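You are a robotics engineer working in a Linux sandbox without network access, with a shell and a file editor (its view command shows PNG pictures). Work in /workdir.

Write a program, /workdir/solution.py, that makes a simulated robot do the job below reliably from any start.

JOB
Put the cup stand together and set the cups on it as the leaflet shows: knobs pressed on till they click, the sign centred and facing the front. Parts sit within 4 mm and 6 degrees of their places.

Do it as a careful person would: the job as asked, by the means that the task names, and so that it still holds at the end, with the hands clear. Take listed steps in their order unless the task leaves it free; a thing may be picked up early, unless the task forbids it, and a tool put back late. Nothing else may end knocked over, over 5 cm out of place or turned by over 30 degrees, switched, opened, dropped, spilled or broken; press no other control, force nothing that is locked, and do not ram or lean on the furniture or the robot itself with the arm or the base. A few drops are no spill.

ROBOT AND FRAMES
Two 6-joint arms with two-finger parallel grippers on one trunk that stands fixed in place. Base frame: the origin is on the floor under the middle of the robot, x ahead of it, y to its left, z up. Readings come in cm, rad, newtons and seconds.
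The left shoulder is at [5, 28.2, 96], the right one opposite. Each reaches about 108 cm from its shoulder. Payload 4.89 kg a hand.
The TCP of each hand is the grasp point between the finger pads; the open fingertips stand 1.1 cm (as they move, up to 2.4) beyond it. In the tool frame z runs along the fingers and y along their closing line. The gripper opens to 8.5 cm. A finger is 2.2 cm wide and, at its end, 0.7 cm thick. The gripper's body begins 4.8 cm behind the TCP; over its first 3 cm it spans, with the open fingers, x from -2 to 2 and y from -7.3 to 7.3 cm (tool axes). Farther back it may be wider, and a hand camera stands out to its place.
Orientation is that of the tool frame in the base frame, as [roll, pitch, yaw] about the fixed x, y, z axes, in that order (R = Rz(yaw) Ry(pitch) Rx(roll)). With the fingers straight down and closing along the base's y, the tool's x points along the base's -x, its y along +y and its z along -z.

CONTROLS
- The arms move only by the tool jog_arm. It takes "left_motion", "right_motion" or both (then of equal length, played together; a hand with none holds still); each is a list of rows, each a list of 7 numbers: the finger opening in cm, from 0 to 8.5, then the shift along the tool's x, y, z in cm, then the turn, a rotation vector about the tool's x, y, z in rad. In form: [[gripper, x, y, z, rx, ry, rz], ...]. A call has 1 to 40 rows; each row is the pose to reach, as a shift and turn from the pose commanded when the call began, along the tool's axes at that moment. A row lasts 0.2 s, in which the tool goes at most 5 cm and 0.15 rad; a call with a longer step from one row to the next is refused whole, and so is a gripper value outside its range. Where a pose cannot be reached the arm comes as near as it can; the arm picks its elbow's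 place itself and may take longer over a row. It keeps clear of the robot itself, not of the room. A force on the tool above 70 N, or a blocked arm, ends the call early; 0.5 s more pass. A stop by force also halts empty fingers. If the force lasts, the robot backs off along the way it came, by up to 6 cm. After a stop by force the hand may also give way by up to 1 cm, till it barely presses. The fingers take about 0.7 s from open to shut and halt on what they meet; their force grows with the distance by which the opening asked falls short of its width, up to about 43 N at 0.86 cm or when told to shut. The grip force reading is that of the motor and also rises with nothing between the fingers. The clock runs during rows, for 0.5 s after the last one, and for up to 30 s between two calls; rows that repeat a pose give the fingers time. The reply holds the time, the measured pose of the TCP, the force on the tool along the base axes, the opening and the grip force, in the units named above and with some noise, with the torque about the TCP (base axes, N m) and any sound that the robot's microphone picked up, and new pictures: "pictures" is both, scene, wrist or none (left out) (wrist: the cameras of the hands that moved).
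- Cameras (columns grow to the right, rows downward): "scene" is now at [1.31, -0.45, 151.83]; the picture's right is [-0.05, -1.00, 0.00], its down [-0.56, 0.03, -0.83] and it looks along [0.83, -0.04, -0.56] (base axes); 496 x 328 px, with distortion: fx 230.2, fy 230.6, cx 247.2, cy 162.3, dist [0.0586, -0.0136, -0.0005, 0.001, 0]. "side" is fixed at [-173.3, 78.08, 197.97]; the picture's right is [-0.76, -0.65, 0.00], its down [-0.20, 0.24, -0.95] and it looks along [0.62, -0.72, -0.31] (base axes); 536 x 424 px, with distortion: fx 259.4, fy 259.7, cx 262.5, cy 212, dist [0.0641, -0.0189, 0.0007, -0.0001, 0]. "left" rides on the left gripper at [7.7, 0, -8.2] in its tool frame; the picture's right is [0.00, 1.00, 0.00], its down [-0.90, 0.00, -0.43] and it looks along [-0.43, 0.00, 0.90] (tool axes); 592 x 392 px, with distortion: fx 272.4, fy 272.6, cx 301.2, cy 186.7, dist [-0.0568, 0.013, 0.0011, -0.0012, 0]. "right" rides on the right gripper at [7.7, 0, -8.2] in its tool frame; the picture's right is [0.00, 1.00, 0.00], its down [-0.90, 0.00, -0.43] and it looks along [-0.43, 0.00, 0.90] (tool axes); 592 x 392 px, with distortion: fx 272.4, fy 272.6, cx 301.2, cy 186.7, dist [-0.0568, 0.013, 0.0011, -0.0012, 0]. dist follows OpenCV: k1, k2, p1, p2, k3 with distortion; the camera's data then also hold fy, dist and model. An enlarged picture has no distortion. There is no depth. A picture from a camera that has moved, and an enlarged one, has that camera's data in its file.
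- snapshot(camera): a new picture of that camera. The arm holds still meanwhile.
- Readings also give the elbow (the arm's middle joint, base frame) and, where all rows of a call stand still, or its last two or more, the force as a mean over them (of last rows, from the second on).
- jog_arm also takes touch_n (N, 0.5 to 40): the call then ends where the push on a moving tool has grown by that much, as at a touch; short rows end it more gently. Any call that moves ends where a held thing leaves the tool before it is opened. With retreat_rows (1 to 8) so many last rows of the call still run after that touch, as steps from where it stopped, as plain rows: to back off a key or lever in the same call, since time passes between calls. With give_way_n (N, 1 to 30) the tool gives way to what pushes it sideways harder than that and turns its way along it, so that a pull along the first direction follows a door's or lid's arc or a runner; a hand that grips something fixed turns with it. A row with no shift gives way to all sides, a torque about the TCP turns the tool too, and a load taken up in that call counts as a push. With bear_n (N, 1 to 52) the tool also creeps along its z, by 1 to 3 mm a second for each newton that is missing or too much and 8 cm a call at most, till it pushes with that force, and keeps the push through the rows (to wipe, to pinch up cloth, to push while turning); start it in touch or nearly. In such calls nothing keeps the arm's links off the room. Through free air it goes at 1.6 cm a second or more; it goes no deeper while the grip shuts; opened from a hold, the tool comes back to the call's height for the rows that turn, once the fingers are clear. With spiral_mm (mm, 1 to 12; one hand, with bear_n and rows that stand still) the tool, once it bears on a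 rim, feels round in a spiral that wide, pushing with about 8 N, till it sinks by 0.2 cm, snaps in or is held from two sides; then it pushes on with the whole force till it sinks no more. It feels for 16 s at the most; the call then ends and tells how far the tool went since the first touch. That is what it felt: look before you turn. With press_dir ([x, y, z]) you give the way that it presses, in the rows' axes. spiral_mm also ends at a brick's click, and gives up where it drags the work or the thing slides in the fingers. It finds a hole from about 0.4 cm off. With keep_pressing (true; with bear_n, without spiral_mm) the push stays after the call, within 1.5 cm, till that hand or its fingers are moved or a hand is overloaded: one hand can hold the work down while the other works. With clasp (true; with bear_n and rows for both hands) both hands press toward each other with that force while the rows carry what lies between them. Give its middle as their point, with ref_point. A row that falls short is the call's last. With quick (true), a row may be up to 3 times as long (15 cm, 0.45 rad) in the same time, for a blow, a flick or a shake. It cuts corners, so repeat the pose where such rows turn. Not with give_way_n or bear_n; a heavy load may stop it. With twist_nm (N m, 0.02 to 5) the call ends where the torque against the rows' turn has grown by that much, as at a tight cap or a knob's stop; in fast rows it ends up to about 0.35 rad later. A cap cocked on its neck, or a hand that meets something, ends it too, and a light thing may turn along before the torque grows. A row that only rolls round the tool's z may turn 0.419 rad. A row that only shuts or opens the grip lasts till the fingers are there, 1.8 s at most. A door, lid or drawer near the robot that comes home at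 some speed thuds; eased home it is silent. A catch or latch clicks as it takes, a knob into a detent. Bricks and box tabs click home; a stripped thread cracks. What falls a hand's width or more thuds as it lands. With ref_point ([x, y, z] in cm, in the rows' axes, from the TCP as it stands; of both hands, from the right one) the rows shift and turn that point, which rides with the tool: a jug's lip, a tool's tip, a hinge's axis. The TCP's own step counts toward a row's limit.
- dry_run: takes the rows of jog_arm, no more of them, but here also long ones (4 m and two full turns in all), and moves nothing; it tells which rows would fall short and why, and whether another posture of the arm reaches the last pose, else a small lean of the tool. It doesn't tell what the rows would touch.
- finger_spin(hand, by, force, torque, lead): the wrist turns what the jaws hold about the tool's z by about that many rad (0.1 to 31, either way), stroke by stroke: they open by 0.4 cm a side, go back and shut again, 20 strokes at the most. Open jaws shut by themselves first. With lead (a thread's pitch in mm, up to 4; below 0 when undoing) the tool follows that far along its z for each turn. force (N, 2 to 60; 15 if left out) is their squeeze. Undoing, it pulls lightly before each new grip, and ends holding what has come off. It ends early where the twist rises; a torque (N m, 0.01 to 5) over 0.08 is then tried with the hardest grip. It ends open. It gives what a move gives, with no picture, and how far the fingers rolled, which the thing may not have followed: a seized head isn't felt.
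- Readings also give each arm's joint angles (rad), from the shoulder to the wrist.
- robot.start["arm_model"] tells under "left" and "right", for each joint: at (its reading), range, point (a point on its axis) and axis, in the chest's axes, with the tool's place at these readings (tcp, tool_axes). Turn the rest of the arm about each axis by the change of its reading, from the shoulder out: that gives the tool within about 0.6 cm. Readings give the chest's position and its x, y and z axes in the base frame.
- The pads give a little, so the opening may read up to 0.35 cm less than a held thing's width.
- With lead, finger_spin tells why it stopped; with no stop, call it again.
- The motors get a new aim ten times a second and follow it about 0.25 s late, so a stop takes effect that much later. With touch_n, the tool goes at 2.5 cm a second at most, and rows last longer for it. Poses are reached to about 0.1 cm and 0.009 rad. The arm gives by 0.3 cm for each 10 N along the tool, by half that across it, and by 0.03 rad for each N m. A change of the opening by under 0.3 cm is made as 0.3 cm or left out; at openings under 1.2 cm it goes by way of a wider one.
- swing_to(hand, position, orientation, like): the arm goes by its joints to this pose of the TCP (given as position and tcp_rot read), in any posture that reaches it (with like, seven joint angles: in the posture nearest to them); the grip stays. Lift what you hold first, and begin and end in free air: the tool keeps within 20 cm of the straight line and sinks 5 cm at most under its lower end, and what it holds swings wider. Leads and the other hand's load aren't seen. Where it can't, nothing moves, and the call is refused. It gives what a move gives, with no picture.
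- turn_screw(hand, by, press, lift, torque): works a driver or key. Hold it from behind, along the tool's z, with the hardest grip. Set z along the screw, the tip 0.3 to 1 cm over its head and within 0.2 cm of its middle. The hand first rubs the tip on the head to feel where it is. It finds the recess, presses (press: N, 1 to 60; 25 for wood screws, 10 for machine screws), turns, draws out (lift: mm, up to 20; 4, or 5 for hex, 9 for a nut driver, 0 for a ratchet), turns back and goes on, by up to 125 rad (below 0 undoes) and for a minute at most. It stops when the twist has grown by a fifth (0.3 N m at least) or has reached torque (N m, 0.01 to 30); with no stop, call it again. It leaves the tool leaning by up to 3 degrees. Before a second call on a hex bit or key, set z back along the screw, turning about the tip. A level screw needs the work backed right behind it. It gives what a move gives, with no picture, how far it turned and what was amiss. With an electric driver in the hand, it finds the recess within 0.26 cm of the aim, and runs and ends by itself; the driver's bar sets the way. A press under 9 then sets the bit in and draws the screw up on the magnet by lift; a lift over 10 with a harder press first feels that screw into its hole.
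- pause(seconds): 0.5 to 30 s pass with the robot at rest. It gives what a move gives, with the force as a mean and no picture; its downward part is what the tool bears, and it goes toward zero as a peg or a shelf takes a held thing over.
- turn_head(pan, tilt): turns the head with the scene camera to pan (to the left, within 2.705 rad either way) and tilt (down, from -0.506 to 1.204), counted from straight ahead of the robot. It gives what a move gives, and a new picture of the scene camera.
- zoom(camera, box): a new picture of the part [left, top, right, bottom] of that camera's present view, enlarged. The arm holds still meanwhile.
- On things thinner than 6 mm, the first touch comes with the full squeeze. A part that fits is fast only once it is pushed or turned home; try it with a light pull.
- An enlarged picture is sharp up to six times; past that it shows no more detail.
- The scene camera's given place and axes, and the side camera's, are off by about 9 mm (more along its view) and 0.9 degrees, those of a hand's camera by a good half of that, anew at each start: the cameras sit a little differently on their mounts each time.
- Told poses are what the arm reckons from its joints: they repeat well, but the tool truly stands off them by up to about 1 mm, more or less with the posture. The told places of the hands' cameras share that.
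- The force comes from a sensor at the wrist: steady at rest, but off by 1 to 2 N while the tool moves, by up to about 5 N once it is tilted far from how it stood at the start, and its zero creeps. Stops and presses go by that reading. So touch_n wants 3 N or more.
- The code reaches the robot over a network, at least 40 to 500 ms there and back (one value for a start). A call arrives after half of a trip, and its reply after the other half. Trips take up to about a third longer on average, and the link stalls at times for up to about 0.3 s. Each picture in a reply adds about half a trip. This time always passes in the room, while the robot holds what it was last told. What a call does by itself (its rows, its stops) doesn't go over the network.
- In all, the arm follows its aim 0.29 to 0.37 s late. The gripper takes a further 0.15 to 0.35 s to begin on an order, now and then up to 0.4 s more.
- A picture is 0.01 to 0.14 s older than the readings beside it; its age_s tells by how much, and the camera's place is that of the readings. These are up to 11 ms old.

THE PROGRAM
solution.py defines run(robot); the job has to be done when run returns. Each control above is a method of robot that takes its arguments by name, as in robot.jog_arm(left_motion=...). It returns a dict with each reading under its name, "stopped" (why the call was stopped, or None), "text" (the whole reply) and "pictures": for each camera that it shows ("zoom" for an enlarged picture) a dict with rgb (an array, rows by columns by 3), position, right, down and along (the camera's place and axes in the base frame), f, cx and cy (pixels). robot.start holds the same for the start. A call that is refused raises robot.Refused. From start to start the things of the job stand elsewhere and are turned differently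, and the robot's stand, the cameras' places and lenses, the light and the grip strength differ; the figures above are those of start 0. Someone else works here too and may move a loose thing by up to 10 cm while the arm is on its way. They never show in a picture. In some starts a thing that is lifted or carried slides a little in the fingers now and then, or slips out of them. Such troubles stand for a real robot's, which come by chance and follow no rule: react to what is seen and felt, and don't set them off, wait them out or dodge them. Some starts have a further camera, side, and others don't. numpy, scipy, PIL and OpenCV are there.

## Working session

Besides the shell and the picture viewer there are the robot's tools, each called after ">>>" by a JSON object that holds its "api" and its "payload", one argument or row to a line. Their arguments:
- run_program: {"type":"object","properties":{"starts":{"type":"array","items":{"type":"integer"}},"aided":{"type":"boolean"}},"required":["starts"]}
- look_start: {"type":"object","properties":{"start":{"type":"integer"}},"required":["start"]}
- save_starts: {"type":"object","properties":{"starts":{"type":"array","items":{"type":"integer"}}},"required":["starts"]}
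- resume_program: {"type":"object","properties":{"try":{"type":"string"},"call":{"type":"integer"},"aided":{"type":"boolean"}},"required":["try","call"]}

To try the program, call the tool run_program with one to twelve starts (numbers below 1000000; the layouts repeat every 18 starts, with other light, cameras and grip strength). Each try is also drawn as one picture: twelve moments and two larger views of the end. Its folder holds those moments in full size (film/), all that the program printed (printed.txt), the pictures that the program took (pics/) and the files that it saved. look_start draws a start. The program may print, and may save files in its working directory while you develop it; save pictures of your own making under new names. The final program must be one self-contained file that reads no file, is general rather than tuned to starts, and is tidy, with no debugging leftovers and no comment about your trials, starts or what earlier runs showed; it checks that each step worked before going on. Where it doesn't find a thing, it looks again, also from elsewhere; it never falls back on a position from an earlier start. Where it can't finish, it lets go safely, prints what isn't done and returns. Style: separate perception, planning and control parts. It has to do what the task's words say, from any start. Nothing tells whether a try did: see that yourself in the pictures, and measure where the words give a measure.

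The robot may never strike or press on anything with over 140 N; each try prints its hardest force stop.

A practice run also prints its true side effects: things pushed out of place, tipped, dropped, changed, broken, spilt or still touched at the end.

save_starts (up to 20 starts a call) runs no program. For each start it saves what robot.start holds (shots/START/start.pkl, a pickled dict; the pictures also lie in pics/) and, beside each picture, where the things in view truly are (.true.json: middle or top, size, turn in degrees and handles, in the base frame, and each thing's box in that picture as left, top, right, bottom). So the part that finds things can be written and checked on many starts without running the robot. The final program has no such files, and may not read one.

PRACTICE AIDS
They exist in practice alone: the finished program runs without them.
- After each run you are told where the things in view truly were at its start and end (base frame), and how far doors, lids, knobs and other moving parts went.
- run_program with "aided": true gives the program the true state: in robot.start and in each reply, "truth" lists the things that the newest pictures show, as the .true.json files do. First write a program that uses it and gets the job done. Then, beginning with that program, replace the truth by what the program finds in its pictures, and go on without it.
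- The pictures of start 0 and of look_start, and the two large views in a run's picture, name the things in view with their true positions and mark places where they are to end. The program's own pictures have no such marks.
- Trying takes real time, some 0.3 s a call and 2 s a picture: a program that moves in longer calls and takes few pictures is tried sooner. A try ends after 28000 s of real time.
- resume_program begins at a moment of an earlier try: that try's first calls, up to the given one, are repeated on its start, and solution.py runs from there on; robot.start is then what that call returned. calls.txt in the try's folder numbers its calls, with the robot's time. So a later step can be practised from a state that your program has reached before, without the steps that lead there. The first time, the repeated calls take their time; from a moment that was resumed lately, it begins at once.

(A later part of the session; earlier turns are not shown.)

```bash
cd /workdir/dev/src; cat c_picture.py d1_fit.py d2_search.py
```

```text
# =============================================================================
# PERCEPTION
# =============================================================================


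class Picture:
    """A picture, with the hand whose camera took it and the fingers that hide a part of it."""

    def __init__(self, data, hand, screen):
        self.data, self.hand, self.screen = data, hand, screen
        self.rgb = np.asarray(data["rgb"], np.float32)
        self.size = np.array(self.rgb.shape[1::-1])
        self.told = rigid(pose(data["position"], np.array([data["right"], data["down"], data["along"]]).T))
        self.smooth = cv2.GaussianBlur(self.rgb, (0, 0), 0.7) * (100 / max(self.rgb.mean(), 40))

    @property
    def pose(self):
        return self.told @ self.hand.mount

    def pixels(self, points, camera=None):
        return project(self.data, self.pose if camera is None else camera, points)

    def shows(self, points):
        pixels = self.pixels(points)
        inside = (pixels > 1).all(1) & (pixels < self.size - 2).all(1)
        return inside & ~self.screen.hides(self.pose[:3, 3], points)

    def mask(self, solid):
        """The pixels that a solid in front of the camera covers."""
        mask = np.zeros(self.rgb.shape[:2], np.uint8)
        for corners in solid.corners().reshape(-1, 8, 3):
            if ((corners - self.pose[:3, 3]) @ self.pose[:3, 2]).min() > 0:
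                cv2.fillConvexPoly(mask, cv2.convexHull(np.round(self.pixels(corners)).astype(np.int32)), 1)
        return mask > 0


def project(lens, camera, points):
    local = (points - camera[:3, 3]) @ camera[:3, :3]
    x, y = np.clip(local[:, :2] / np.maximum(local[:, 2:], 0.01), -2, 2).T
    if "dist" in lens:
        k1, k2, p1, p2, _ = lens["dist"]
        r2 = x * x + y * y
        gain = 1 + k1 * r2 + k2 * r2 * r2
        x, y = x * gain + 2 * p1 * x * y + p2 * (r2 + 2 * x * x), y * gain + p1 * (r2 + 2 * y * y) + 2 * p2 * x * y
    return np.stack([lens["f"] * x + lens["cx"], lens.get("fy", lens["f"]) * y + lens["cy"]], 1)


def zoom_box(lens, camera, points, margin=14):
    """The part of the view that holds the points, or None if that is about all of it."""
    size = np.array(lens["rgb"].shape[1::-1])
    pixels = np.clip(project(lens, camera, points), 0, size)
    low, high = pixels.min(0) - margin, pixels.max(0) + margin
    share = max(*(high - low) / size, 0.2)
    if share > 0.85:
        return None
    corner = np.clip((low + high - share * size) / 2, 0, size - share * size)
    return [int(v) for v in (*corner, *(corner + share * size))]


# ---- Measuring: a part's edges are laid over the edges in the pictures ----

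ON_TABLE = (2, 2, 0, 0, 0, 0.3)
FREE = (1, 1, 1, 0.2, 0.2, 0.2)
FAINTEST_EDGE = 2.0


@dataclass
class Fit:
    """How the things had to move, what share of their edges was found, and how many there were to see."""
    motion: np.ndarray
    support: float
    seen: float
    mount: np.ndarray

    @property
    def good(self):
        return self.support > 0.55 and self.seen >= 6


class Profiles:
    """The edges that a picture has near each edge sample, along a line across it."""

    def __init__(self, picture, camera, rows, slack):
        pixels = picture.pixels(rows[:, MID], camera)
        scale = picture.data["f"] / np.linalg.norm(rows[:, MID] - camera[:3, 3], axis=1)
        along = picture.pixels(rows[:, MID] + rows[:, EXTENT], camera) - pixels
        keep = (pixels > 4).all(1) & (pixels < picture.size - 5).all(1) & (np.linalg.norm(along, axis=1) > 0.3)
        self.picture, self.rows, self.pixels, self.scale = picture, rows[keep], pixels[keep], scale[keep]
        if not keep.any():
            return
        along = along[keep]
        self.normals = unit(along[:, ::-1] * (1, -1))
        outward = picture.pixels(self.rows[:, MID] + 0.05 * self.rows[:, OUTWARD], camera) - self.pixels
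        self.normals *= np.where((self.normals * outward).sum(1) < 0, -1, 1)[:, None]
        reach = math.ceil(np.clip(slack * np.median(self.scale), 4, 60))
        offsets = np.arange(-reach - 1.5, reach + 1.6, 0.5)
        grid = (self.pixels[:, None, None] + offsets[:, None, None] * self.normals[:, None, None]
                + np.linspace(-1, 1, 7)[:, None] * along[:, None, None]).astype(np.float32)
        colours = cv2.remap(picture.smooth, grid.reshape(len(grid), -1, 2), None, cv2.INTER_CUBIC,
                            borderMode=cv2.BORDER_REPLICATE).reshape(len(grid), len(offsets), 7, 3).mean(2)
        change = (colours[:, 4:] - colours[:, :-4]) / 2
        strength = np.linalg.norm(change, axis=2) * (self.rows[:, TONE, None] * change.sum(2) >= 0)
        before, here, after = strength[:, :-2], strength[:, 1:-1], strength[:, 2:]
        self.strength = here * ((here > before) & (here >= after) & (here > FAINTEST_EDGE))
        self.offsets = offsets[3:-3] + 0.25 * (before - after) / np.minimum(before - 2 * here + after, -1e-6)

    def nearest(self, expected, width):
        """For each sample, the offset of the strongest edge near the expected one, and the trust in it."""
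        score = np.sqrt(self.strength) * np.exp(-0.5 * ((self.offsets - expected[:, None]) / width[:, None]) ** 2)
        pick = np.arange(len(score)), score.argmax(1)
        return self.offsets[pick], np.minimum(self.strength[pick] / 6, 1) * (score[pick] > 0.05)


def fit(things, pictures, spread, slack, others=(), pivot=None, mount_spread=(0,) * 6):
    """Moves the things as one body until their edges lie on those in the pictures.

    The spread tells how far they may be off along and about the pivot's axes, the slack how far to search.
    With a mount spread, the place of the camera on the hand is fitted as well.
    """
    pivot = rigid(things[0].pose if pivot is None else pivot)
    spread = np.array([*spread, *mount_spread], float)
    free = np.nonzero(spread)[0]
    values = np.zeros(12)

    def motion(values):
        return pivot @ twist(values) @ inverse(pivot)

    def across(profiles, values, since):
        points = apply(motion(values) @ inverse(motion(since)), profiles.rows[:, MID])
        pixels = profiles.picture.pixels(points, profiles.picture.pose @ twist(values[6:]))
        return ((pixels - profiles.pixels) * profiles.normals).sum(1)

    for reach in (slack, slack / 2, slack / 4, 0.1, 0.1):
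        moved = [Thing(thing.shape, motion(values) @ thing.pose) for thing in things]
        views = []
        for picture in pictures:
            camera = picture.pose @ twist(values[6:])
            rows = visible_edges(moved, others, picture, camera[:3, 3])
            views += [Profiles(picture, camera, rows, 1.3 * reach)] if len(rows) else []
        views = [view for view in views if len(view.rows)]
        if not views:
            return Fit(np.eye(4), 0.0, 0.0, np.eye(4))
        slopes = [np.array([across(view, values + 1e-4 * np.eye(12)[k], values) / 1e-4 for k in free])
                  .reshape(len(free), len(view.rows)).T for view in views]
        weight = np.concatenate([view.rows[:, WEIGHT] for view in views])
        scale = np.concatenate([view.scale for view in views])
        slope, step = np.vstack(slopes), np.zeros(len(free))
        for share in (0.7, 0.55, 0.45, 0.35, 0.3):
            found, trust = np.hstack([view.nearest(rows @ step, np.maximum(share * reach * view.scale, 1.5))
                                      for view, rows in zip(views, slopes)])
            width = np.maximum(share * reach * scale * 0.7, 0.6)
            pull = weight * trust / (width ** 2 + (found - slope @ step) ** 2) / 4
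            step = np.linalg.solve(slope.T @ (slope * pull[:, None]) + np.diag(spread[free] ** -2.0),
                                   slope.T @ (pull * found) - values[free] / spread[free] ** 2)
        values[free] += step
    close = np.abs(found - slope @ step) < np.maximum(0.06 * scale, 1.2)
    support = (weight * close * np.minimum(1.5 * trust, 1)).sum() / weight.sum()
    return Fit(motion(values), float(support), float(weight.sum()), twist(values[6:]))


def visible_edges(things, others, picture, eye):
    """The edge samples of the things that neither another thing nor a finger hides."""
    visible = []
    for thing in things:
        rows = thing.shape.outline(thing.pose, eye)
        screens = [picture.screen] + [t.shape.screen.moved(t.pose) for t in things if t is not thing]
        screens += [t.solid().grown(0.05) for t in others]
        visible.append(rows[~Solid.union(screens).hides(eye, rows[:, MID])])
    return np.vstack(visible)


# ---- Finding: a part's sections are swept over maps of what the pictures show at each height ----

# Brightness, red over green and green over blue, as logarithms and compared with the table: means and spreads.
MATERIALS = {
    "table": ((-0.05, 0.0, 0.0), (0.3, 0.022, 0.035)),
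    "dark wood": ((-0.65, 0.17, 0.08), (0.35, 0.05, 0.06)),
    "mid wood": ((-0.8, 0.2, 0.28), (0.4, 0.06, 0.08)),
    "light wood": ((0.1, 0.035, 0.13), (0.4, 0.035, 0.035)),
    "cream": ((0.5, -0.035, -0.05), (0.16, 0.04, 0.03)),
    "black": ((-0.8, -0.07, -0.15), (0.35, 0.05, 0.06)),
    "white": ((0.25, -0.13, -0.19), (0.4, 0.04, 0.06)),
    "green": ((-0.9, -0.33, 0.1), (0.45, 0.09, 0.12)),
    "red": ((-1.1, 1.1, -0.18), (0.6, 0.4, 0.15)),
}
MADE_OF = {BASE: ["dark wood"], POST: ["dark wood"], SIDE: ["mid wood"], KNOB: ["black"], SIGN: ["cream", "white"],
           SHELF: ["light wood"], RACK: ["light wood", "mid wood"], HOLDER: ["light wood", "cream"],
           LEAFLET_FOOT: ["white", "cream"]}
CELL = 0.4
GRID = np.stack(np.meshgrid(np.arange(48, 132, CELL), np.arange(-76, 70, CELL), indexing="ij"), -1)
IN_REACH = (np.abs(GRID[..., 0] - 86) < 20) & (np.abs(GRID[..., 1]) < 45)


def tints(picture):
    red, green, blue = np.moveaxis(np.log(cv2.GaussianBlur(picture.rgb, (0, 0), 0.8) + 4), -1, 0)
    return np.dstack([(red + green + blue) / 3, red - green, green - blue])


def from_above(picture, image, height, hidden=None):
    """The image as it lies on a level plane, and where the picture shows that plane."""
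    points = np.column_stack([GRID.reshape(-1, 2), np.full(GRID[..., 0].size, height)])
    pixels = picture.pixels(points).reshape(GRID.shape).astype(np.float32)
    shown = ~(picture.mask(picture.screen) if hidden is None else hidden)
    return (cv2.remap(image, pixels, None, cv2.INTER_LINEAR),
            cv2.remap(shown.astype(np.uint8), pixels, None, cv2.INTER_NEAREST) > 0)


def table_height(pictures):
    """About the table's height: the pictures agree best on the plane of the flat parts that lie on it."""
    greys = [tints(picture)[..., 0] for picture in pictures]

    def agreement(height):
        details = []
        for picture, grey in zip(pictures, greys):
            flat, shown = from_above(picture, grey, height)
            detail = cv2.GaussianBlur(flat, (0, 0), 1.5) - cv2.GaussianBlur(flat, (0, 0), 6)
            details.append(np.clip(detail, -0.1, 0.1) * (shown & IN_REACH))
        return sum((a * b).sum() for a, b in itertools.combinations(details, 2))

    rough = max(np.arange(56, 96, 2.0), key=agreement)
    return float(max(rough + np.arange(-1.5, 1.6, 0.5), key=agreement)) - 1.5


def table_tint(pictures, height):
    """The commonest tint within reach."""
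    flats = [from_above(picture, tints(picture), height) for picture in pictures]
    samples = np.vstack([flat[shown & IN_REACH] for flat, shown in flats])
    tint = np.median(samples, 0)
    for _ in range(20):
        tint = np.average(samples, 0, np.exp(-0.5 * (((samples - tint) / (0.3, 0.03, 0.03)) ** 2).sum(1)))
    return tint


def materials(picture):
    """For each material, how likely each pixel shows it."""
    tint = tints(picture) - picture.hand.table_tint
    odds = {name: (1 + (((tint - mean) / spread) ** 2).sum(2) / 8) ** -5.5 / np.prod(spread) ** 0.5
            for name, (mean, spread) in MATERIALS.items()}
    total = sum(odds.values()) + 1e-3
    return {name: (chance / total).astype(np.float32) for name, chance in odds.items()}


def made_of(thing):
    return (thing.colour,) if thing.colour else tuple(MADE_OF[thing.shape])


class Survey:
    """A set of pictures of the table, in which things are looked for."""

    def __init__(self, pictures, height):
        self.pictures, self.height = pictures, height
        self.chances = [materials(picture) for picture in pictures]
        self.look_past([])

    def look_past(self, known):
        """From now on, what these things cover in the pictures counts as not seen."""
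        screen = Solid.union(thing.shape.screen.moved(thing.pose).grown(0.15) for thing in known)
        self.hidden = [picture.mask(picture.screen + screen) for picture in self.pictures]
        self.known, self.columns = list(known), {}

    def column(self, names, low, high):
        """How well the pictures agree with these materials standing on each cell between two levels."""
        if (names, low, high) not in self.columns:
            total = count = 0
            for picture, chance, hidden in zip(self.pictures, self.chances, self.hidden):
                image = sum(chance[name] for name in names)
                flats, shown = zip(*(from_above(picture, image, self.height + z, hidden) for z in {low, high}))
                weight = np.mean(shown, 0, np.float32)
                total, count = total + np.where(shown, flats, 1).min(0) * weight, count + weight
            self.columns[names, low, high] = total / np.maximum(count, 1)
        return self.columns[names, low, high]

    def table_outline(self):
        top = (self.column(("table", "light wood", "mid wood", "cream"), 0, 0) > 0.5).astype(np.uint8)
        top = cv2.morphologyEx(top, cv2.MORPH_CLOSE, np.ones((3, 3)))
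        top = cv2.morphologyEx(top, cv2.MORPH_OPEN, np.ones((5, 5)))
        patches = cv2.findContours(top, cv2.RETR_EXTERNAL, cv2.CHAIN_APPROX_SIMPLE)[0]
        cells = max(patches, key=cv2.contourArea)[:, 0]
        return cv2.convexHull(GRID[cells[:, 1], cells[:, 0]].astype(np.float32))[:, 0]

    def candidates(self, group, allowed, count):
        """The likeliest places, as scores and poses, of a group of things that rests at the origin."""
        radius = max(np.linalg.norm(thing.corners()[:, :2], axis=1).max() for thing in group)
        kernels = footprint_kernels(group, radius)
        best, best_yaw = np.full(GRID.shape[:2], -1.0, np.float32), np.zeros(GRID.shape[:2])
        is_round = group[0].shape.symmetry > 2 and lean_of(group[0].pose) < 0.1
        for yaw in [0.0] if is_round else np.arange(0, 2 * math.pi, np.clip(1 / radius, 0.07, 0.4)):
            score = 0
            for key, kernel in kernels.items():
                middle = (len(kernel) - 1) / 2
                spin = cv2.getRotationMatrix2D((middle, middle), math.degrees(yaw), 1)
                score += cv2.filter2D(self.column(*key), -1, cv2.warpAffine(kernel, spin, kernel.shape)) / len(kernels)
            best_yaw[score > best] = yaw
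            best = np.maximum(best, score)
        best[~allowed] = -1
        found = []
        for _ in range(count):
            cell = np.unravel_index(best.argmax(), best.shape)
            found.append((float(best[cell]), upright(*GRID[cell], self.height, best_yaw[cell])))
            best[covered(group[0].solid().grown(1.0).moved(found[-1][1]))] = -1
        return found

    def find(self, group, allowed, count=1):
        """Up to so many sightings of the group, the best first, each as its merit and its things."""
        sightings = []
        for score, place in self.candidates(group, allowed, count + 2):
            if score > 0.12:
                things = [Thing(thing.shape, place @ thing.pose, thing.colour) for thing in group]
                match = fit(things, self.pictures, ON_TABLE, 1.0, self.known)
                for thing in things:
                    thing.pose = match.motion @ thing.pose
                sightings += [(score * match.support, things)] if match.support > 0.45 else []
        return sorted(sightings, key=lambda sighting: -sighting[0])[:count]


def covered(solid, cells=GRID):
    """The cells over which a solid stands."""
    mask = np.zeros(cells.shape[:2], np.uint8)
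    for corners in solid.corners().reshape(-1, 8, 3):
        outline = np.round((corners[:, 1::-1] - cells[0, 0, ::-1]) / CELL * 16).astype(np.int32)
        cv2.fillConvexPoly(mask, cv2.convexHull(outline), 1, shift=4)
    return mask > 0


def footprint_kernels(group, radius):
    """For each material and pair of levels, a filter that likes it under the things and dislikes it around them."""
    span = np.arange(-math.ceil(radius / CELL) - 4, math.ceil(radius / CELL) + 5) * CELL
    cells = np.stack(np.meshgrid(span, span, indexing="ij"), -1)
    footprints = {}
    for thing in group:
        solid = thing.solid()
        for k in np.nonzero(8 * solid.halves.prod(1) > 2)[0]:
            box = Solid(solid.poses[k:k + 1], solid.halves[k:k + 1])
            low, high = np.sort(box.corners()[:, 2])[[0, -1]]
            key = made_of(thing), round(0.7 * low + 0.3 * high, 1), round(high - 0.2, 1)
            footprints[key] = footprints.get(key, False) | covered(box.grown(-0.15), cells)
    kernels = {}
    for key, inside in footprints.items():
        wider = cv2.dilate(inside.astype(np.uint8), cv2.getStructuringElement(cv2.MORPH_ELLIPSE, (7, 7)))
        around = (wider > 0) & ~inside
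        kernels[key] = (inside / inside.sum() - 0.7 * around / around.sum()).astype(np.float32)
    return kernels


def face_shows(picture, thing, points, names):
    """How much of these materials the picture shows at the thing's points; None if it shows too few of them."""
    points = apply(thing.pose, points)
    points = points[picture.shows(points) & ~thing.shape.screen.moved(thing.pose).hides(picture.pose[:3, 3], points)]
    if len(points) < 10:
        return None
    column, row = np.round(picture.pixels(points)).astype(int).T
    chance = materials(picture)
    return float(sum(chance[name][row, column] for name in names).mean())
```

```bash
cd /workdir/dev/src; cat d3_scene.py e_arm.py
```

```text
# ---- What is known of the room ----


class Scene:
    """The table, the base, the other things on it and the parts that are in their seats."""

    def __init__(self, height):
        self.height = height
        self.table = self.centre = self.base = self.leaflet = None
        self.things = []
        self.steps = leaflet_steps()
        self.seats = [seat for step in self.steps for seat in step]

    def stand(self):
        return [self.base] + [seat.part for seat in self.seats if seat.part]

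    def place_of(self, seat):
        """The seat's pose in the room.  The sign's follows the slots, as the posts have some play."""
        place = self.base.pose @ seat.pose
        slots = [apply(inverse(place) @ thing.pose, (0, 0, 18.5)) for thing in self.stand() if thing.shape is POST]
        if seat.shape is SIGN and len(slots) == 2:
            (x0, y0, _), (x1, y1, _) = slots
            return place @ upright(0, (y0 + y1) / 2, 0, math.atan((y1 - y0) / (x1 - x0)))
        return place

    def others(self, *left_out):
        return [thing for thing in self.things if thing not in left_out]

    def packed_with(self, rack):
        """A rack or holder and the parts that stand in it."""
        return [rack] + [thing for thing in self.others(rack) if rack.solid().contains(thing.pose[None, :3, 3])[0]]

    def forget(self, thing):
        self.things = self.others(thing)
        for seat in self.seats:
            seat.part = None if seat.part is thing else seat.part

    def with_only(self, *things):
        scene = copy.copy(self)
        scene.things = list(things)
        return scene

    def loose(self, seat):
        """The parts that could go into the seat."""
        return [thing for thing in self.others(*self.stand()) if (thing.shape, thing.colour) == (seat.shape, seat.colour)]

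    def inset(self, points):
        """How far inside the table's outline the points lie."""
        start, way = self.table, unit(np.roll(self.table, -1, 0) - self.table)
        return ((points[..., None, :2] - start) * way[:, ::-1] * (-1, 1)).sum(-1).min(-1)

    def furniture(self):
        """The table, the leaflet, and the chest that stands back from the table's right front corner."""
        front, right = self.table.min(0)
        solid = Solid.of(((front, 140), (right, 140), (self.height - 5, self.height)),
                         ((front + 26, 140), (right - 100, right - 3.5), (0, self.height + 22)),
                         ((front + 23, 140), (right - 100, right - 17), (0, self.height + 22)))
        return solid + self.leaflet.solid() if self.leaflet else solid

    def obstacles(self, *left_out):
        return Solid.union([self.furniture()] + [thing.solid() for thing in self.others(*left_out)])

    def open_area(self, *left_out):
        """The cells of the table, round the base, on which no known thing stands."""
        area = (self.inset(GRID) > 0.5) & (np.linalg.norm(GRID - self.centre, axis=2) < 62) & (GRID[..., 0] < 120)
        if self.leaflet:
            area &= ~covered(Solid.of(((-23, 23), (-3, 50), (0, 1))).moved(self.leaflet.pose))
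        return area & ~covered(Solid.union(thing.solid() for thing in self.others(*left_out)))


def find_base(survey, scene):
    """The base, roughly: the cameras are not calibrated yet, and it may be taken for turned about."""
    tries = []
    for score, place in survey.candidates([Thing(BASE, np.eye(4))], scene.inset(GRID) > 5, 2):
        for quarter in (0, 1):
            base = Thing(BASE, place @ upright(0, 0, 0, quarter * math.pi / 2))
            support = np.mean([fit([base], [picture], (2, 2, 1, 0, 0, 0.1), 2.0).support for picture in survey.pictures])
            tries.append((score * support, base))
    return max(tries, key=lambda entry: entry[0])[1]


def calibrate(base, pictures, height_spread):
    """Finds both the base and the camera's place on its hand from that camera's pictures.  Gives the support."""
    hand, tries = pictures[0].hand, []
    first_mount, first_pose = hand.mount, base.pose
    for lift, half_turns in itertools.product((0, 1, -1), (0, 1)):
        hand.mount, base.pose = first_mount, first_pose @ upright(0, 0, lift * height_spread / 2, half_turns * math.pi)
        for slack in (1.6, 0.5):
            match = fit([base], pictures, (2, 2, height_spread, 0, 0, 0.2), slack, mount_spread=(0.6,) * 3 + (0.012,) * 3)
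            hand.mount, base.pose = hand.mount @ match.mount, match.motion @ base.pose
        tries.append((match.support, hand.mount, base.pose))
        if half_turns and max(entry[0] for entry in tries) > 0.92:
            break
    support, hand.mount, base.pose = max(tries, key=lambda entry: entry[0])
    return support


def find_leaflet(survey, scene):
    near = np.linalg.norm(GRID - scene.base.pose[:2, 3], axis=2) < 32
    score, place = survey.candidates([Thing(LEAFLET_FOOT, np.eye(4))], near, 1)[0]
    if score > 0.25:
        return Thing(LEAFLET, place @ upright(0, 0, 0, 0 if place[0, 1] > 0 else math.pi))


def find_parts(survey, scene):
    """Adds to the scene those parts of the kit that it still lacks and that the pictures show."""
    for shape, packed in PACKED.items():
        if not any(thing.shape is shape for thing in scene.things):
            group = [Thing(shape, np.eye(4))] + [Thing(*entry) for entry in packed]
            for _, things in survey.find(group, scene.open_area()):
                scene.things += things
    survey.look_past([thing for thing in scene.things if thing.shape in (SIDE, POST, SIGN)])
    for seat in scene.seats:
        lacking = missing(scene, seat)
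        if lacking and seat.shape in (SHELF, KNOB, CUP):
            group = [Thing(seat.shape, np.eye(4), seat.colour)]
            for _, things in survey.find(group, scene.open_area(), lacking):
                scene.things += things


def missing(scene, seat):
    """How many parts of the seat's kind are not accounted for."""
    return sum(other.name == seat.name and not other.part for other in scene.seats) - len(scene.loose(seat))


# ---- Keeping up with what moves ----

SETTLED = (0.15, 0.15, 0, 0, 0, 0.006)
IN_SEAT = (0.3, 0.3, 0.3, 0.03, 0.03, 0.05)
HELD = (0.05, 0.04, 0.05, 0.004, 0.005, 0.004)
SLIPPED = (0.6, 0.04, 0.6, 0.006, 0.15, 0.006)


def track(scene, things, pictures, spread, slack, pivot=None):
    """Corrects the poses of things that move as one.  False, with no change, if they are not about there."""
    match = fit(things, pictures, spread, slack, scene.others(*things), pivot)
    if match.good:
        for thing in things:
            thing.pose = match.motion @ thing.pose
    return match.good


def track_load(scene, thing, pictures, tool):
    """The same for a thing in the fingers.  It counts as having slid only where the pictures say so clearly."""
    held, slipped = (fit([thing], pictures, spread, 0.6, scene.others(thing), tool) for spread in (HELD, SLIPPED))
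    return track(scene, [thing], pictures, SLIPPED if slipped.support > held.support + 0.08 else HELD, 0.6, tool)


def is_gone(scene, thing, pictures):
    """Whether the pictures show the thing's place without it."""
    match = fit([thing], pictures, (0.15, 0.15, 0.1, 0.01, 0.01, 0.01), 0.4, scene.others(thing))
    return match.seen >= 10 and match.support < 0.42


def refresh(scene, pictures):
    """Brings the scene up to date: follows what is about in its place and searches for the rest."""
    groups = [scene.stand()] + [scene.packed_with(thing) for thing in scene.things if thing.shape in PACKED]
    groups += [[thing] for thing in scene.others(*itertools.chain(*groups))]
    moved = [group for group in groups if not track(scene, group, pictures, ON_TABLE, 0.8)
             and is_gone(scene, group[0], pictures)]
    scene.things = scene.others(*itertools.chain(*moved))
    survey = Survey(pictures, scene.height)
    for group in moved:
        if len(group) > 1 or group[0] is scene.base:
            places = [Thing(thing.shape, inverse(group[0].pose) @ thing.pose, thing.colour) for thing in group]
            for _, found in survey.find(places, scene.open_area()):
                for thing, sighting in zip(group, found):
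                    thing.pose = sighting.pose
            scene.things += group
    for thing in [thing for group in groups for thing in group[1:] if is_gone(scene, thing, pictures)]:
        scene.forget(thing)
    find_parts(survey, scene)


def like_pose(shape, place, present):
    """Of the poses in which the part looks the same at that place, the one nearest to the present one."""
    spin = yaw_of(inverse(place) @ present)
    return place @ upright(0, 0, 0, spin if shape.symmetry > 2 else spin - wrap(spin, 2 * math.pi / shape.symmetry))


def misfit(thing, place):
    """How far the thing's middle is off from that place, and by what angle it is turned against it."""
    error = inverse(like_pose(thing.shape, place, thing.pose)) @ thing.pose
    middle = thing.shape.corners.mean(0)
    return norm(apply(error, middle) - middle), norm(turn_vector(error[:3, :3]))


def face_print(sign, picture):
    """Turns the sign's pose about if the face that the picture shows is not what that pose makes it."""
    side = np.sign(apply(inverse(sign.pose), picture.pose[:3, 3])[1])
    points = np.array([(x, 0.27 * side, z) for x in np.arange(-7, 7, 0.13) for z in np.arange(2, 3.6, 0.2)])
    share = face_shows(picture, sign, points, ["red", "dark wood"])
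    if share is not None and (share > 0.08) == (side > 0):
        sign.pose = sign.pose @ upright(0, 0, 0, math.pi)
    return share is not None


# =============================================================================
# PLANNING
# =============================================================================

SLACK = 1.2
CLOSE, ROOMY = 0.7, 3.0


class Arm:
    """What an arm can reach and where its links then are."""

    def __init__(self, side):
        self.shoulder = SHOULDERS[side]
        self.outward = 1 if side == "left" else -1

    def chain(self, position, along):
        """The wrist, the way of its link, the normal of the arm's plane and the forearm's end."""
        wrist = position - HAND_LENGTH * along
        x, y, _ = np.moveaxis(wrist - self.shoulder, -1, 0)
        heading = np.arctan2(y, x) + self.outward * np.arcsin(WRIST_OFFSET / np.maximum(np.hypot(x, y), WRIST_OFFSET))
        normal = np.stack([-np.sin(heading), np.cos(heading), 0 * heading], -1)
        link = unit(np.cross(along, normal))
        return wrist, link, normal, wrist - WRIST_LINK * link + self.outward * WRIST_OFFSET * normal

    def roll(self, poses):
        link = self.chain(poses[..., :3, 3], poses[..., :3, 2])[1]
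        return np.arctan2(-(link * poses[..., :3, 1]).sum(-1), -(link * poses[..., :3, 0]).sum(-1))

    def stretch(self, position, along):
        return np.linalg.norm(self.chain(position, along)[3] - self.shoulder, axis=-1)

    def slack(self, poses):
        """How much farther the arm could stretch; far below zero where the wrist cannot roll so."""
        slack = UPPER_ARM + FOREARM - self.stretch(poses[..., :3, 3], poses[..., :3, 2])
        return np.where(np.abs(self.roll(poses)) > ROLL_LIMIT, -99.0, slack)

    def drawn_in(self, place, slack=SLACK):
        """The pose, brought toward the shoulder as far as is needed to reach it."""
        place = place.copy()
        for _ in range(4):
            over = self.stretch(place[:3, 3], place[:3, 2]) + slack - UPPER_ARM - FOREARM
            place[:2, 3] += max(over, 0) * 1.05 * unit(self.shoulder[:2] - place[:2, 3])
        return place

    def links(self, place):
        """The wrist and the forearm as boxes."""
        wrist, link, normal, end = self.chain(place[:3, 3], place[:3, 2])
        way, span = unit(end - self.shoulder), min(norm(end - self.shoulder), UPPER_ARM + FOREARM)
        ahead = (UPPER_ARM ** 2 - FOREARM ** 2 + span ** 2) / (2 * span)
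        elbow = self.shoulder + ahead * way + math.sqrt(max(UPPER_ARM ** 2 - ahead ** 2, 0)) * np.cross(way, normal)
        bend = wrist - WRIST_LINK * link

        def bar(a, b, across, radius):
            along = unit(b - a)
            frame = np.array([along, across, np.cross(along, across)]).T
            return Solid(pose((a + b) / 2, frame)[None], np.array([[norm(b - a) / 2 + radius + 1, radius, radius]]))

        return bar(bend, wrist, place[:3, 2], 4.0) + bar(end, bend, link, 4.0) + bar(elbow, end, normal, 4.0)

    def glide(self, start, goal, step=1.0):
        """Poses in small steps from one to the other, with the wrist rolling the way that is open."""
        ends = np.array([start, goal])
        rolls = self.roll(ends)
        swing = norm(start[:3, 2] - goal[:3, 2]) + abs(rolls[1] - rolls[0]) + apart(start, goal) / 50
        count = max(1, math.ceil(max(norm(goal[:3, 3] - start[:3, 3]), swing / 0.034) / step))
        share = np.arange(1, count + 1)[:, None] / count
        position = start[:3, 3] + share * (goal[:3, 3] - start[:3, 3])
        along = unit(start[:3, 2] + share * (goal[:3, 2] - start[:3, 2]))
        link = self.chain(position, along)[1]
        roll = rolls[0] + share * (rolls[1] - rolls[0])
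        x = -np.cos(roll) * link + np.sin(roll) * np.cross(along, link)
        poses = np.tile(np.eye(4), (count, 1, 1))
        poses[:, :3] = np.stack([x, np.cross(along, x), along, position], -1)
        return poses

    def clearance(self, place, body, obstacles):
        return (body.moved(place) + self.links(place)).gap(obstacles)

    def route(self, start, goal, body, obstacles):
        """A free way for the hand and its load, as poses that lie closer where it is tight; or None."""
        least = min(CLOSE, *(self.clearance(end, body, obstacles) - 0.15 for end in (start, goal)))
        level = max(start[2, 3], goal[2, 3])
        options = [[]]
        for back, rise in itertools.product((0, 8, 18), (0, 3, 6, 10, 14, 19, 25)):
            over = [self.drawn_in(shift(z=level + rise - end[2, 3]) @ end) for end in (start, goal)]
            options.append(over)
            if back:
                options[-1] = [over[0]] + [shift(-back) @ end for end in over] + [over[1]]
        best, best_cost = None, math.inf
        for stops in sorted(([start, *via, goal] for via in options), key=path_length):
            if path_length(stops) >= best_cost:
                break
            rows, cost = self.walk(stops, body, obstacles, least, best_cost)
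            if cost < best_cost:
                best, best_cost = rows, cost
        return best

    def walk(self, stops, body, obstacles, least, budget):
        """Paces out a path through the stops; its cost grows with its length and its tightness."""
        rows, cost = [], path_length(stops)
        gap = self.clearance(stops[0], body, obstacles)
        for start, goal in zip(stops, stops[1:]):
            poses, k = self.glide(start, goal), -1
            if self.slack(poses).min() < min(SLACK, *self.slack(np.array([stops[0], stops[-1]]))) - 0.4:
                return None, math.inf
            while k < len(poses) - 1:
                stride = int(np.clip(gap, 1, 4))
                k = min(k + stride, len(poses) - 1)
                gap = self.clearance(poses[k], body, obstacles)
                cost += 2 * stride * max(0.0, ROOMY - gap) ** 2
                if gap < least or cost >= budget:
                    return None, math.inf
                rows.append(poses[k])
        return rows, cost


def path_length(stops):
    return sum(norm(b[:3, 3] - a[:3, 3]) for a, b in zip(stops, stops[1:]))
```

```bash
cd /workdir/dev/src; cat f1_grips.py f2_views.py g_control.py
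```

```text
# ---- Grips ----

TILTS = np.arange(-5, 6) * 0.15
LIFT_OUT = {SIDE: 2.5, POST: 3.5, SIGN: 2.8}
HOVER = 1.3


@dataclass
class Grip:
    """The tool's pose in a part's frame, the width between the pads there, and how awkward it is."""
    pose: np.ndarray
    width: float
    opening: float
    cost: float


def pinches(shape):
    """Where an upright part is taken: the point, the tool's yaw, the width, how far the pads go past, a cost."""
    across, along = (math.pi / 2, -math.pi / 2), (0, math.pi)
    if shape is SIDE:
        points = [((0, 4, 8.5), 0), ((0, 4, 9.1), 0.2), ((0, -1.5, 5.2), 1.5)]
        return [(point, yaw, 1.6, 1.8, cost + 3 * (yaw < 0)) for point, cost in points for yaw in across]
    if shape is SHELF:
        return [((x, 0, 0), yaw, 5.6, 0.9, 0.3 * abs(x + 2 * math.cos(yaw))) for x in range(-6, 7, 2) for yaw in along]
    if shape is POST:
        return [((0, 0, z), yaw, 1.6, 1.8, 0.3 * (z - 16) + (yaw in along)) for z in (16.5, 17.5) for yaw in across + along]
    if shape is SIGN:
        return [((x, 0, 3.6), yaw, 0.5, 1.8, 0.25 * abs(x)) for x in range(-6, 7, 2) for yaw in along]
    if shape is KNOB:
        return [((0, 0, 0), 0, 1.8, 0.9, 0)]
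    return [((0, 0, 2.9), 0, 5.0, 1.3, 0)]


@functools.cache
def grips(shape):
    found = []
    for (point, yaw, width, past, cost), tilt in itertools.product(pinches(shape), TILTS):
        point = np.array(point, float)
        point[2] = max(point[2], 0.25 + past * math.cos(tilt) + 1.1 * abs(math.sin(tilt)))
        place = hand_pose(point, yaw, tilt) @ shift(z=past - fingertip(width))
        if gripper(width + 0.8).moved(place).gap(shape.solid) > 0.25:
            found.append(Grip(place, width, width + 1.7, cost + 4 * abs(tilt - 0.02) + 6 * tilt ** 2))
    return sorted(found, key=lambda grip: grip.cost)


def rim_grips():
    """Grips for sliding the base: one finger in a groove, the other outside."""
    return [Grip(hand_pose((x, y, 1.5 + fingertip(2.7)), yaw), 2.7, 3.5, 0.1 * abs(y))
            for x in (-12.16, 12.16) for y in (-8, -4, 0) for yaw in (math.pi / 2, -math.pi / 2)]


def spins(shape):
    """The turns about the upright axis that leave the part looking the same."""
    return np.array([upright(0, 0, 0, 2 * math.pi * k / shape.symmetry) for k in range(shape.symmetry)])


def strain(arm, poses, rise):
    """How hard it is for the arm to take these poses and to rise from them; infinite where it cannot."""
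    slack = np.minimum(arm.slack(poses), arm.slack(shift(z=rise) @ poses))
    return np.where(slack < SLACK, np.inf, 0.6 * np.maximum(5 - slack, 0) + 0.4 * np.abs(arm.roll(poses)))


def tightness(arm, place, body, obstacles, rise):
    """How tight it is for the hand at this pose and on its way up; infinite where it would touch."""
    if arm.clearance(place, body, obstacles) < 0.12:
        return math.inf
    gap = min(arm.clearance(shift(z=z) @ place, body, obstacles) for z in (1.0, rise))
    return math.inf if gap < 0.3 else 5 * max(1.1 - gap, 0)


def best_spin(arm, place, shape, grip, obstacles, rise, budget=math.inf):
    """The easiest of the part's like poses at this place for the grip, and its cost."""
    poses = place @ spins(shape)
    strains = strain(arm, poses @ grip.pose, rise)
    body = gripper(grip.opening) + fingers(grip.width)
    best = None, math.inf
    for k in np.argsort(strains):
        if strains[k] >= min(budget, best[1]):
            break
        cost = strains[k] + tightness(arm, poses[k] @ grip.pose, body, obstacles, rise)
        best = (poses[k], cost) if cost < best[1] else best
    return best


# ---- Transfers ----


@dataclass
class Transfer:
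    """A way to take a part and to set it down, with the part's poses at both ends."""
    hand: object
    thing: Thing
    grip: Grip
    start: np.ndarray
    goal: np.ndarray
    cost: float


def lift_out(thing):
    return LIFT_OUT.get(thing.shape, 3.0)


def plan_transfer(scene, hands, things, goal, depth):
    """The easiest way to bring one of the things to the goal, where it goes in so deep; or None."""
    best = None
    for thing in things:
        obstacles = scene.obstacles(thing)
        for grip, hand in itertools.product(grips(thing.shape), hands):
            budget = (best.cost if best else math.inf) - grip.cost
            end, setting = best_spin(hand.arm, goal, thing.shape, grip, obstacles, depth + HOVER, budget)
            if setting < budget:
                start, taking = best_spin(hand.arm, thing.pose, thing.shape, grip, obstacles, lift_out(thing),
                                          budget - setting)
                if taking + setting < budget:
                    best = Transfer(hand, thing, grip, start, end, grip.cost + taking + setting)
    return best


def plan_seat(scene, hands, seat):
    """The transfer that fills the seat and leaves the best parts for the other seats of its kind; or None."""
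    things = scene.loose(seat)
    if seat.shape.symmetry > 2:
        return plan_transfer(scene, hands, things, scene.place_of(seat), seat.depth)
    seats = [seat] + [other for other in scene.seats if other.shape is seat.shape and other is not seat and not other.part]
    options = [[plan_transfer(scene, hands, [thing], scene.place_of(other), other.depth) for thing in things]
               for other in seats]
    orders = [order for order in itertools.permutations(range(len(things))) if order and options[0][order[0]]]
    if orders:
        order = min(orders, key=lambda order: sum(row[k].cost if row[k] else 30 for row, k in zip(options, order)))
        return options[0][order[0]]


def free_spots(scene, thing, near, keep_out):
    """Upright poses for the thing on the table with room for the fingers, the nearest to a point first."""
    area = scene.open_area(thing) & ~covered(keep_out)
    crowd = covered(keep_out + Solid.union(other.solid() for other in scene.others(thing)))
    room = cv2.distanceTransform((~crowd).astype(np.uint8), cv2.DIST_L2, 3) * CELL
    radius = np.linalg.norm(thing.shape.corners[:, :2], axis=1).max()
    cost = np.linalg.norm(GRID - near, axis=2) + 6 * np.maximum(radius + 3.5 - room, 0)
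    cost[~area | (room < radius + 1.5) | (scene.inset(GRID) < radius + 2.0)] = np.inf
    while np.isfinite(cost.min()):
        spot = GRID[np.unravel_index(cost.argmin(), cost.shape)]
        yield upright(*spot, scene.height, yaw_of(thing.pose))
        cost[np.linalg.norm(GRID - spot, axis=2) < 3] = np.inf


def plan_parking(scene, hands, thing, keep_out):
    """A transfer that sets the thing down nearby, outside of the solid; or None."""
    for spot in itertools.islice(free_spots(scene, thing, thing.pose[:2, 3], keep_out), 30):
        transfer = plan_transfer(scene, hands, [thing], spot, 0)
        if transfer:
            return transfer


def plan_stopover(scene, hands, things, goal, depth):
    """A transfer of one of the things to a spot on the table from which it can be brought to the goal; or None."""
    for thing in things:
        near = (thing.pose[:2, 3] + goal[:2, 3]) / 2 - (12, 0)
        for spot in itertools.islice(free_spots(scene, thing, near, Solid.of()), 30):
            transfer = plan_transfer(scene, hands, [thing], spot, 0)
            if transfer:
                there = Thing(thing.shape, transfer.goal, thing.colour)
                if plan_transfer(scene.with_only(*scene.others(thing), there), hands, [there], goal, depth):
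                    return transfer


# ---- Where to build ----


def building_strain(scene, hands, places):
    """For each place of the base, how hard the parts that cannot be held aslant are to put on."""
    total = np.zeros(len(places))
    for shape in (SIDE, SHELF, POST, SIGN):
        seats = [seat for seat in scene.seats if seat.shape is shape and not seat.part]
        costs = np.full((len(seats), len(seats), len(places)), 60.0)
        for row, thing in zip(costs, scene.loose(seats[0]) if seats else []):
            obstacles = scene.obstacles(*scene.loose(seats[0]))
            for grip, hand in itertools.product(grips(shape), hands):
                taking = best_spin(hand.arm, thing.pose, shape, grip, obstacles, lift_out(thing))[1]
                for k, seat in enumerate(seats if taking < math.inf else []):
                    poses = places[:, None] @ (seat.pose @ spins(shape) @ grip.pose)
                    row[k] = np.minimum(row[k], grip.cost + taking + strain(hand.arm, poses, seat.depth + HOVER).min(1))
        total += np.min([costs[range(len(seats)), order].sum(0) for order in itertools.permutations(range(len(seats)))], 0)
    return total


def swept(base, goal):
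    """The room that the base passes through as it slides straight to the goal."""
    return Solid.union(BASE.solid.moved(place) for place in slide(base.pose, goal, 3.0))


def slide(start, goal, step):
    """Upright poses from one to the other, both included."""
    spin = wrap(yaw_of(goal) - yaw_of(start))
    count = max(1, math.ceil((apart(start, goal) + 20 * abs(spin)) / step))
    return [upright(*start[:3, 3] + share * (goal[:3, 3] - start[:3, 3]), yaw_of(start) + share * spin)
            for share in np.linspace(0, 1, count + 1)]


def in_the_way(scene, goal):
    """The knobs that the base would push on its way or crowd at the goal."""
    path, end = swept(scene.base, goal), BASE.solid.moved(goal)
    return [thing for thing in scene.others(*scene.stand())
            if thing.shape is KNOB and (thing.solid().gap(path) < 0.8 or thing.solid().gap(end) < 1.2)]


def plan_site(scene, hands):
    """The place for the base at which the stand is easiest to build, counting the trouble of sliding it there."""
    here = scene.base.pose
    offsets = np.array(list(itertools.product(np.arange(-22, 1, 1.0), np.arange(-12, 13, 1.5), (-0.24, -0.12, 0, 0.12, 0.24))))
    places = np.array([upright(here[0, 3] + x, here[1, 3] + y, here[2, 3], yaw_of(here) + yaw) for x, y, yaw in offsets])
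    ways = np.hypot(offsets[:, 0], offsets[:, 1]) + 15 * np.abs(offsets[:, 2])
    costs = building_strain(scene, hands, places) + 0.15 * ways + 2 * (ways > 0)
    fixed = Solid.union(thing.solid() for thing in scene.others(*scene.stand()) if thing.shape is not KNOB)
    racks = Solid.union(thing.solid() for thing in scene.things if thing.shape is RACK)
    if scene.leaflet:
        fixed += LEAFLET_FOOT.solid.moved(scene.leaflet.pose)
    least = min(1.0, scene.base.solid().gap(fixed) - 0.1)
    best, best_cost = here, math.inf
    for k in np.argsort(costs):
        if costs[k] >= best_cost:
            break
        if scene.inset(apply(places[k], BASE.corners)).min() > 1.5 and swept(scene.base, places[k]).gap(fixed) >= least:
            body = BASE.solid.moved(places[k])
            cost = (costs[k] + 2 * len(in_the_way(scene, places[k])) + 4 * max(3.0 - body.gap(racks), 0)
                    + 3 * max(2.5 - body.gap(fixed), 0))
            if cost < best_cost:
                best, best_cost = places[k], cost
    return best


def plan_slide(scene, hands, goal):
    """The easiest way to slide the base to the goal; or None."""
    obstacles, best = scene.obstacles(scene.base), None
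    places = np.array(slide(scene.base.pose, goal, 3.0))
    for grip, hand in itertools.product(rim_grips(), hands):
        cost = grip.cost + strain(hand.arm, places @ grip.pose, 4.0).max()
        cost += max(tightness(hand.arm, place @ grip.pose, gripper(grip.opening), obstacles, 4.0) for place in places)
        if cost < (best.cost if best else math.inf):
            best = Transfer(hand, scene.base, grip, scene.base.pose, goal, cost)
    return best


# ---- Where to look from ----

SAFE_HEIGHT = 114.0
CHECK_VIEWS = ((0, 28, 0.2), (-1.2, 30, 0.2))
BASE_VIEWS = ((0, 36, 0.15), (-1.3, 38, 0.1), (1.2, 40, 0.1), (-0.6, 42, 0.6))


def rest_pose(arm):
    return hand_pose((50, 42 * arm.outward, SAFE_HEIGHT), 0, 0.25)


def survey_poses(arm):
    return [hand_pose((58, 42 * arm.outward - 5, SAFE_HEIGHT), 0, 0.25),
            hand_pose((62, 14 * arm.outward - 5, SAFE_HEIGHT), 0, 0.2)]


def search_views(arm, centre):
    """Further views of the table on this arm's side: the point, yaw, distance and tilt of each."""
    spots = (((-12, 8), 0.9), ((8, 25), -0.9), ((-12, 35), 0), ((10, 5), -1.2))
    return [(centre + (x, y * arm.outward, 0), yaw, 40, 0.1) for (x, y), yaw in spots]


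def view_pose(arm, point, yaw, distance, tilt, floor):
    """A pose from which the camera looks at the point, leaning as far as reach needs and staying above the floor."""
    for lean in np.arange(0, 0.9, 0.1):
        away = unit(np.append(point[:2] - arm.shoulder[:2], 0))
        rotation = turn(np.cross(away, UP) * lean) @ hand_pose((0, 0, 0), yaw * arm.outward, tilt)[:3, :3]
        sight = rotation @ CAMERA[:3, :3] @ unit((0, -0.2, 1))
        place = pose(point - distance * sight - rotation @ CAMERA[:3, 3], rotation)
        place[:3, 3] += sight / sight[2] * max(floor - gripper(WIDE).moved(place).corners()[:, 2].min(), 0)
        if arm.slack(place) > 2:
            break
    return arm.drawn_in(place)


# =============================================================================
# CONTROL
# =============================================================================

TOUCH = 5.0
STILL = np.zeros(6)


class Setback(Exception):
    """A step did not work; it may be tried again after a new look."""


class Hand:
    """One arm with its gripper and its camera."""

    def __init__(self, robot, side):
        self.robot, self.side, self.arm = robot, side, Arm(side)
        self.lens = robot.start["pictures"][side]
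        self.grip = WIDE
        self.mount, self.table_tint = np.eye(4), None
        self.load = self.hold = self.transfer = None
        self.read(robot.start)

    def read(self, reply):
        rotation = Rotation.from_euler("xyz", reply[f"{self.side}_tcp_rot"]).as_matrix()
        self.pose = pose(reply[f"{self.side}_position"], rotation)
        self.opening = reply[f"{self.side}_opening"]
        self.reply = reply
        if self.load:
            self.load.pose = self.pose @ self.hold

    def holds(self):
        """Whether the fingers stand as far apart as the part that they took is wide."""
        return abs(self.opening + 0.1 - self.transfer.grip.width) < 0.3

    def body(self):
        """The gripper and what it holds, in the tool's frame."""
        if self.load:
            return gripper(self.opening) + self.load.shape.solid.moved(self.hold)
        return gripper(self.opening) + fingers(self.grip)

    def jog(self, rows, **options):
        rows = [[float(self.grip), *map(float, row)] for row in rows]
        self.read(self.robot.jog_arm(**{f"{self.side}_motion": rows}, pictures="none", **options))
        return not self.reply["stopped"]

    def follow(self, poses, **options):
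        """Goes through the poses, one to a row.  False if something stopped it."""
        poses = list(poses)
        while poses:
            rows = []
            while poses and len(rows) < 40 and (not rows or norm(rows[-1][3:]) < 2.4):
                step = inverse(self.pose) @ poses.pop(0)
                rows.append(np.append(step[:3, 3], turn_vector(step[:3, :3])))
            if not self.jog(rows, **options):
                return False
        return True

    def move(self, goal, step=2.0, **options):
        """Goes straight to the pose, so far in each row."""
        return self.follow(self.arm.glide(self.pose, goal, step), **options)

    def rise(self, height, step=1.0):
        return self.move(shift(z=height) @ self.pose, step)

    def set_fingers(self, opening):
        self.grip = opening
        self.jog([STILL])

    def press(self, force, seconds=0.4, **options):
        """Bears straight down with that force."""
        down = [float(value) for value in -self.pose[2, :3]]
        self.jog([STILL] * round(seconds / 0.2), bear_n=force, press_dir=down, **options)

    def picture(self, points=None):
        """A new picture from this hand's camera, enlarged around the points if there are any."""
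        box = None if points is None else zoom_box(self.lens, self.pose @ CAMERA, points)
        if box:
            data = self.robot.zoom(camera=self.side, box=box)["pictures"]["zoom"]
        else:
            data = self.robot.snapshot(camera=self.side)["pictures"][self.side]
        return Picture(data, self, fingers(self.opening).grown(0.3).moved(self.pose))
```

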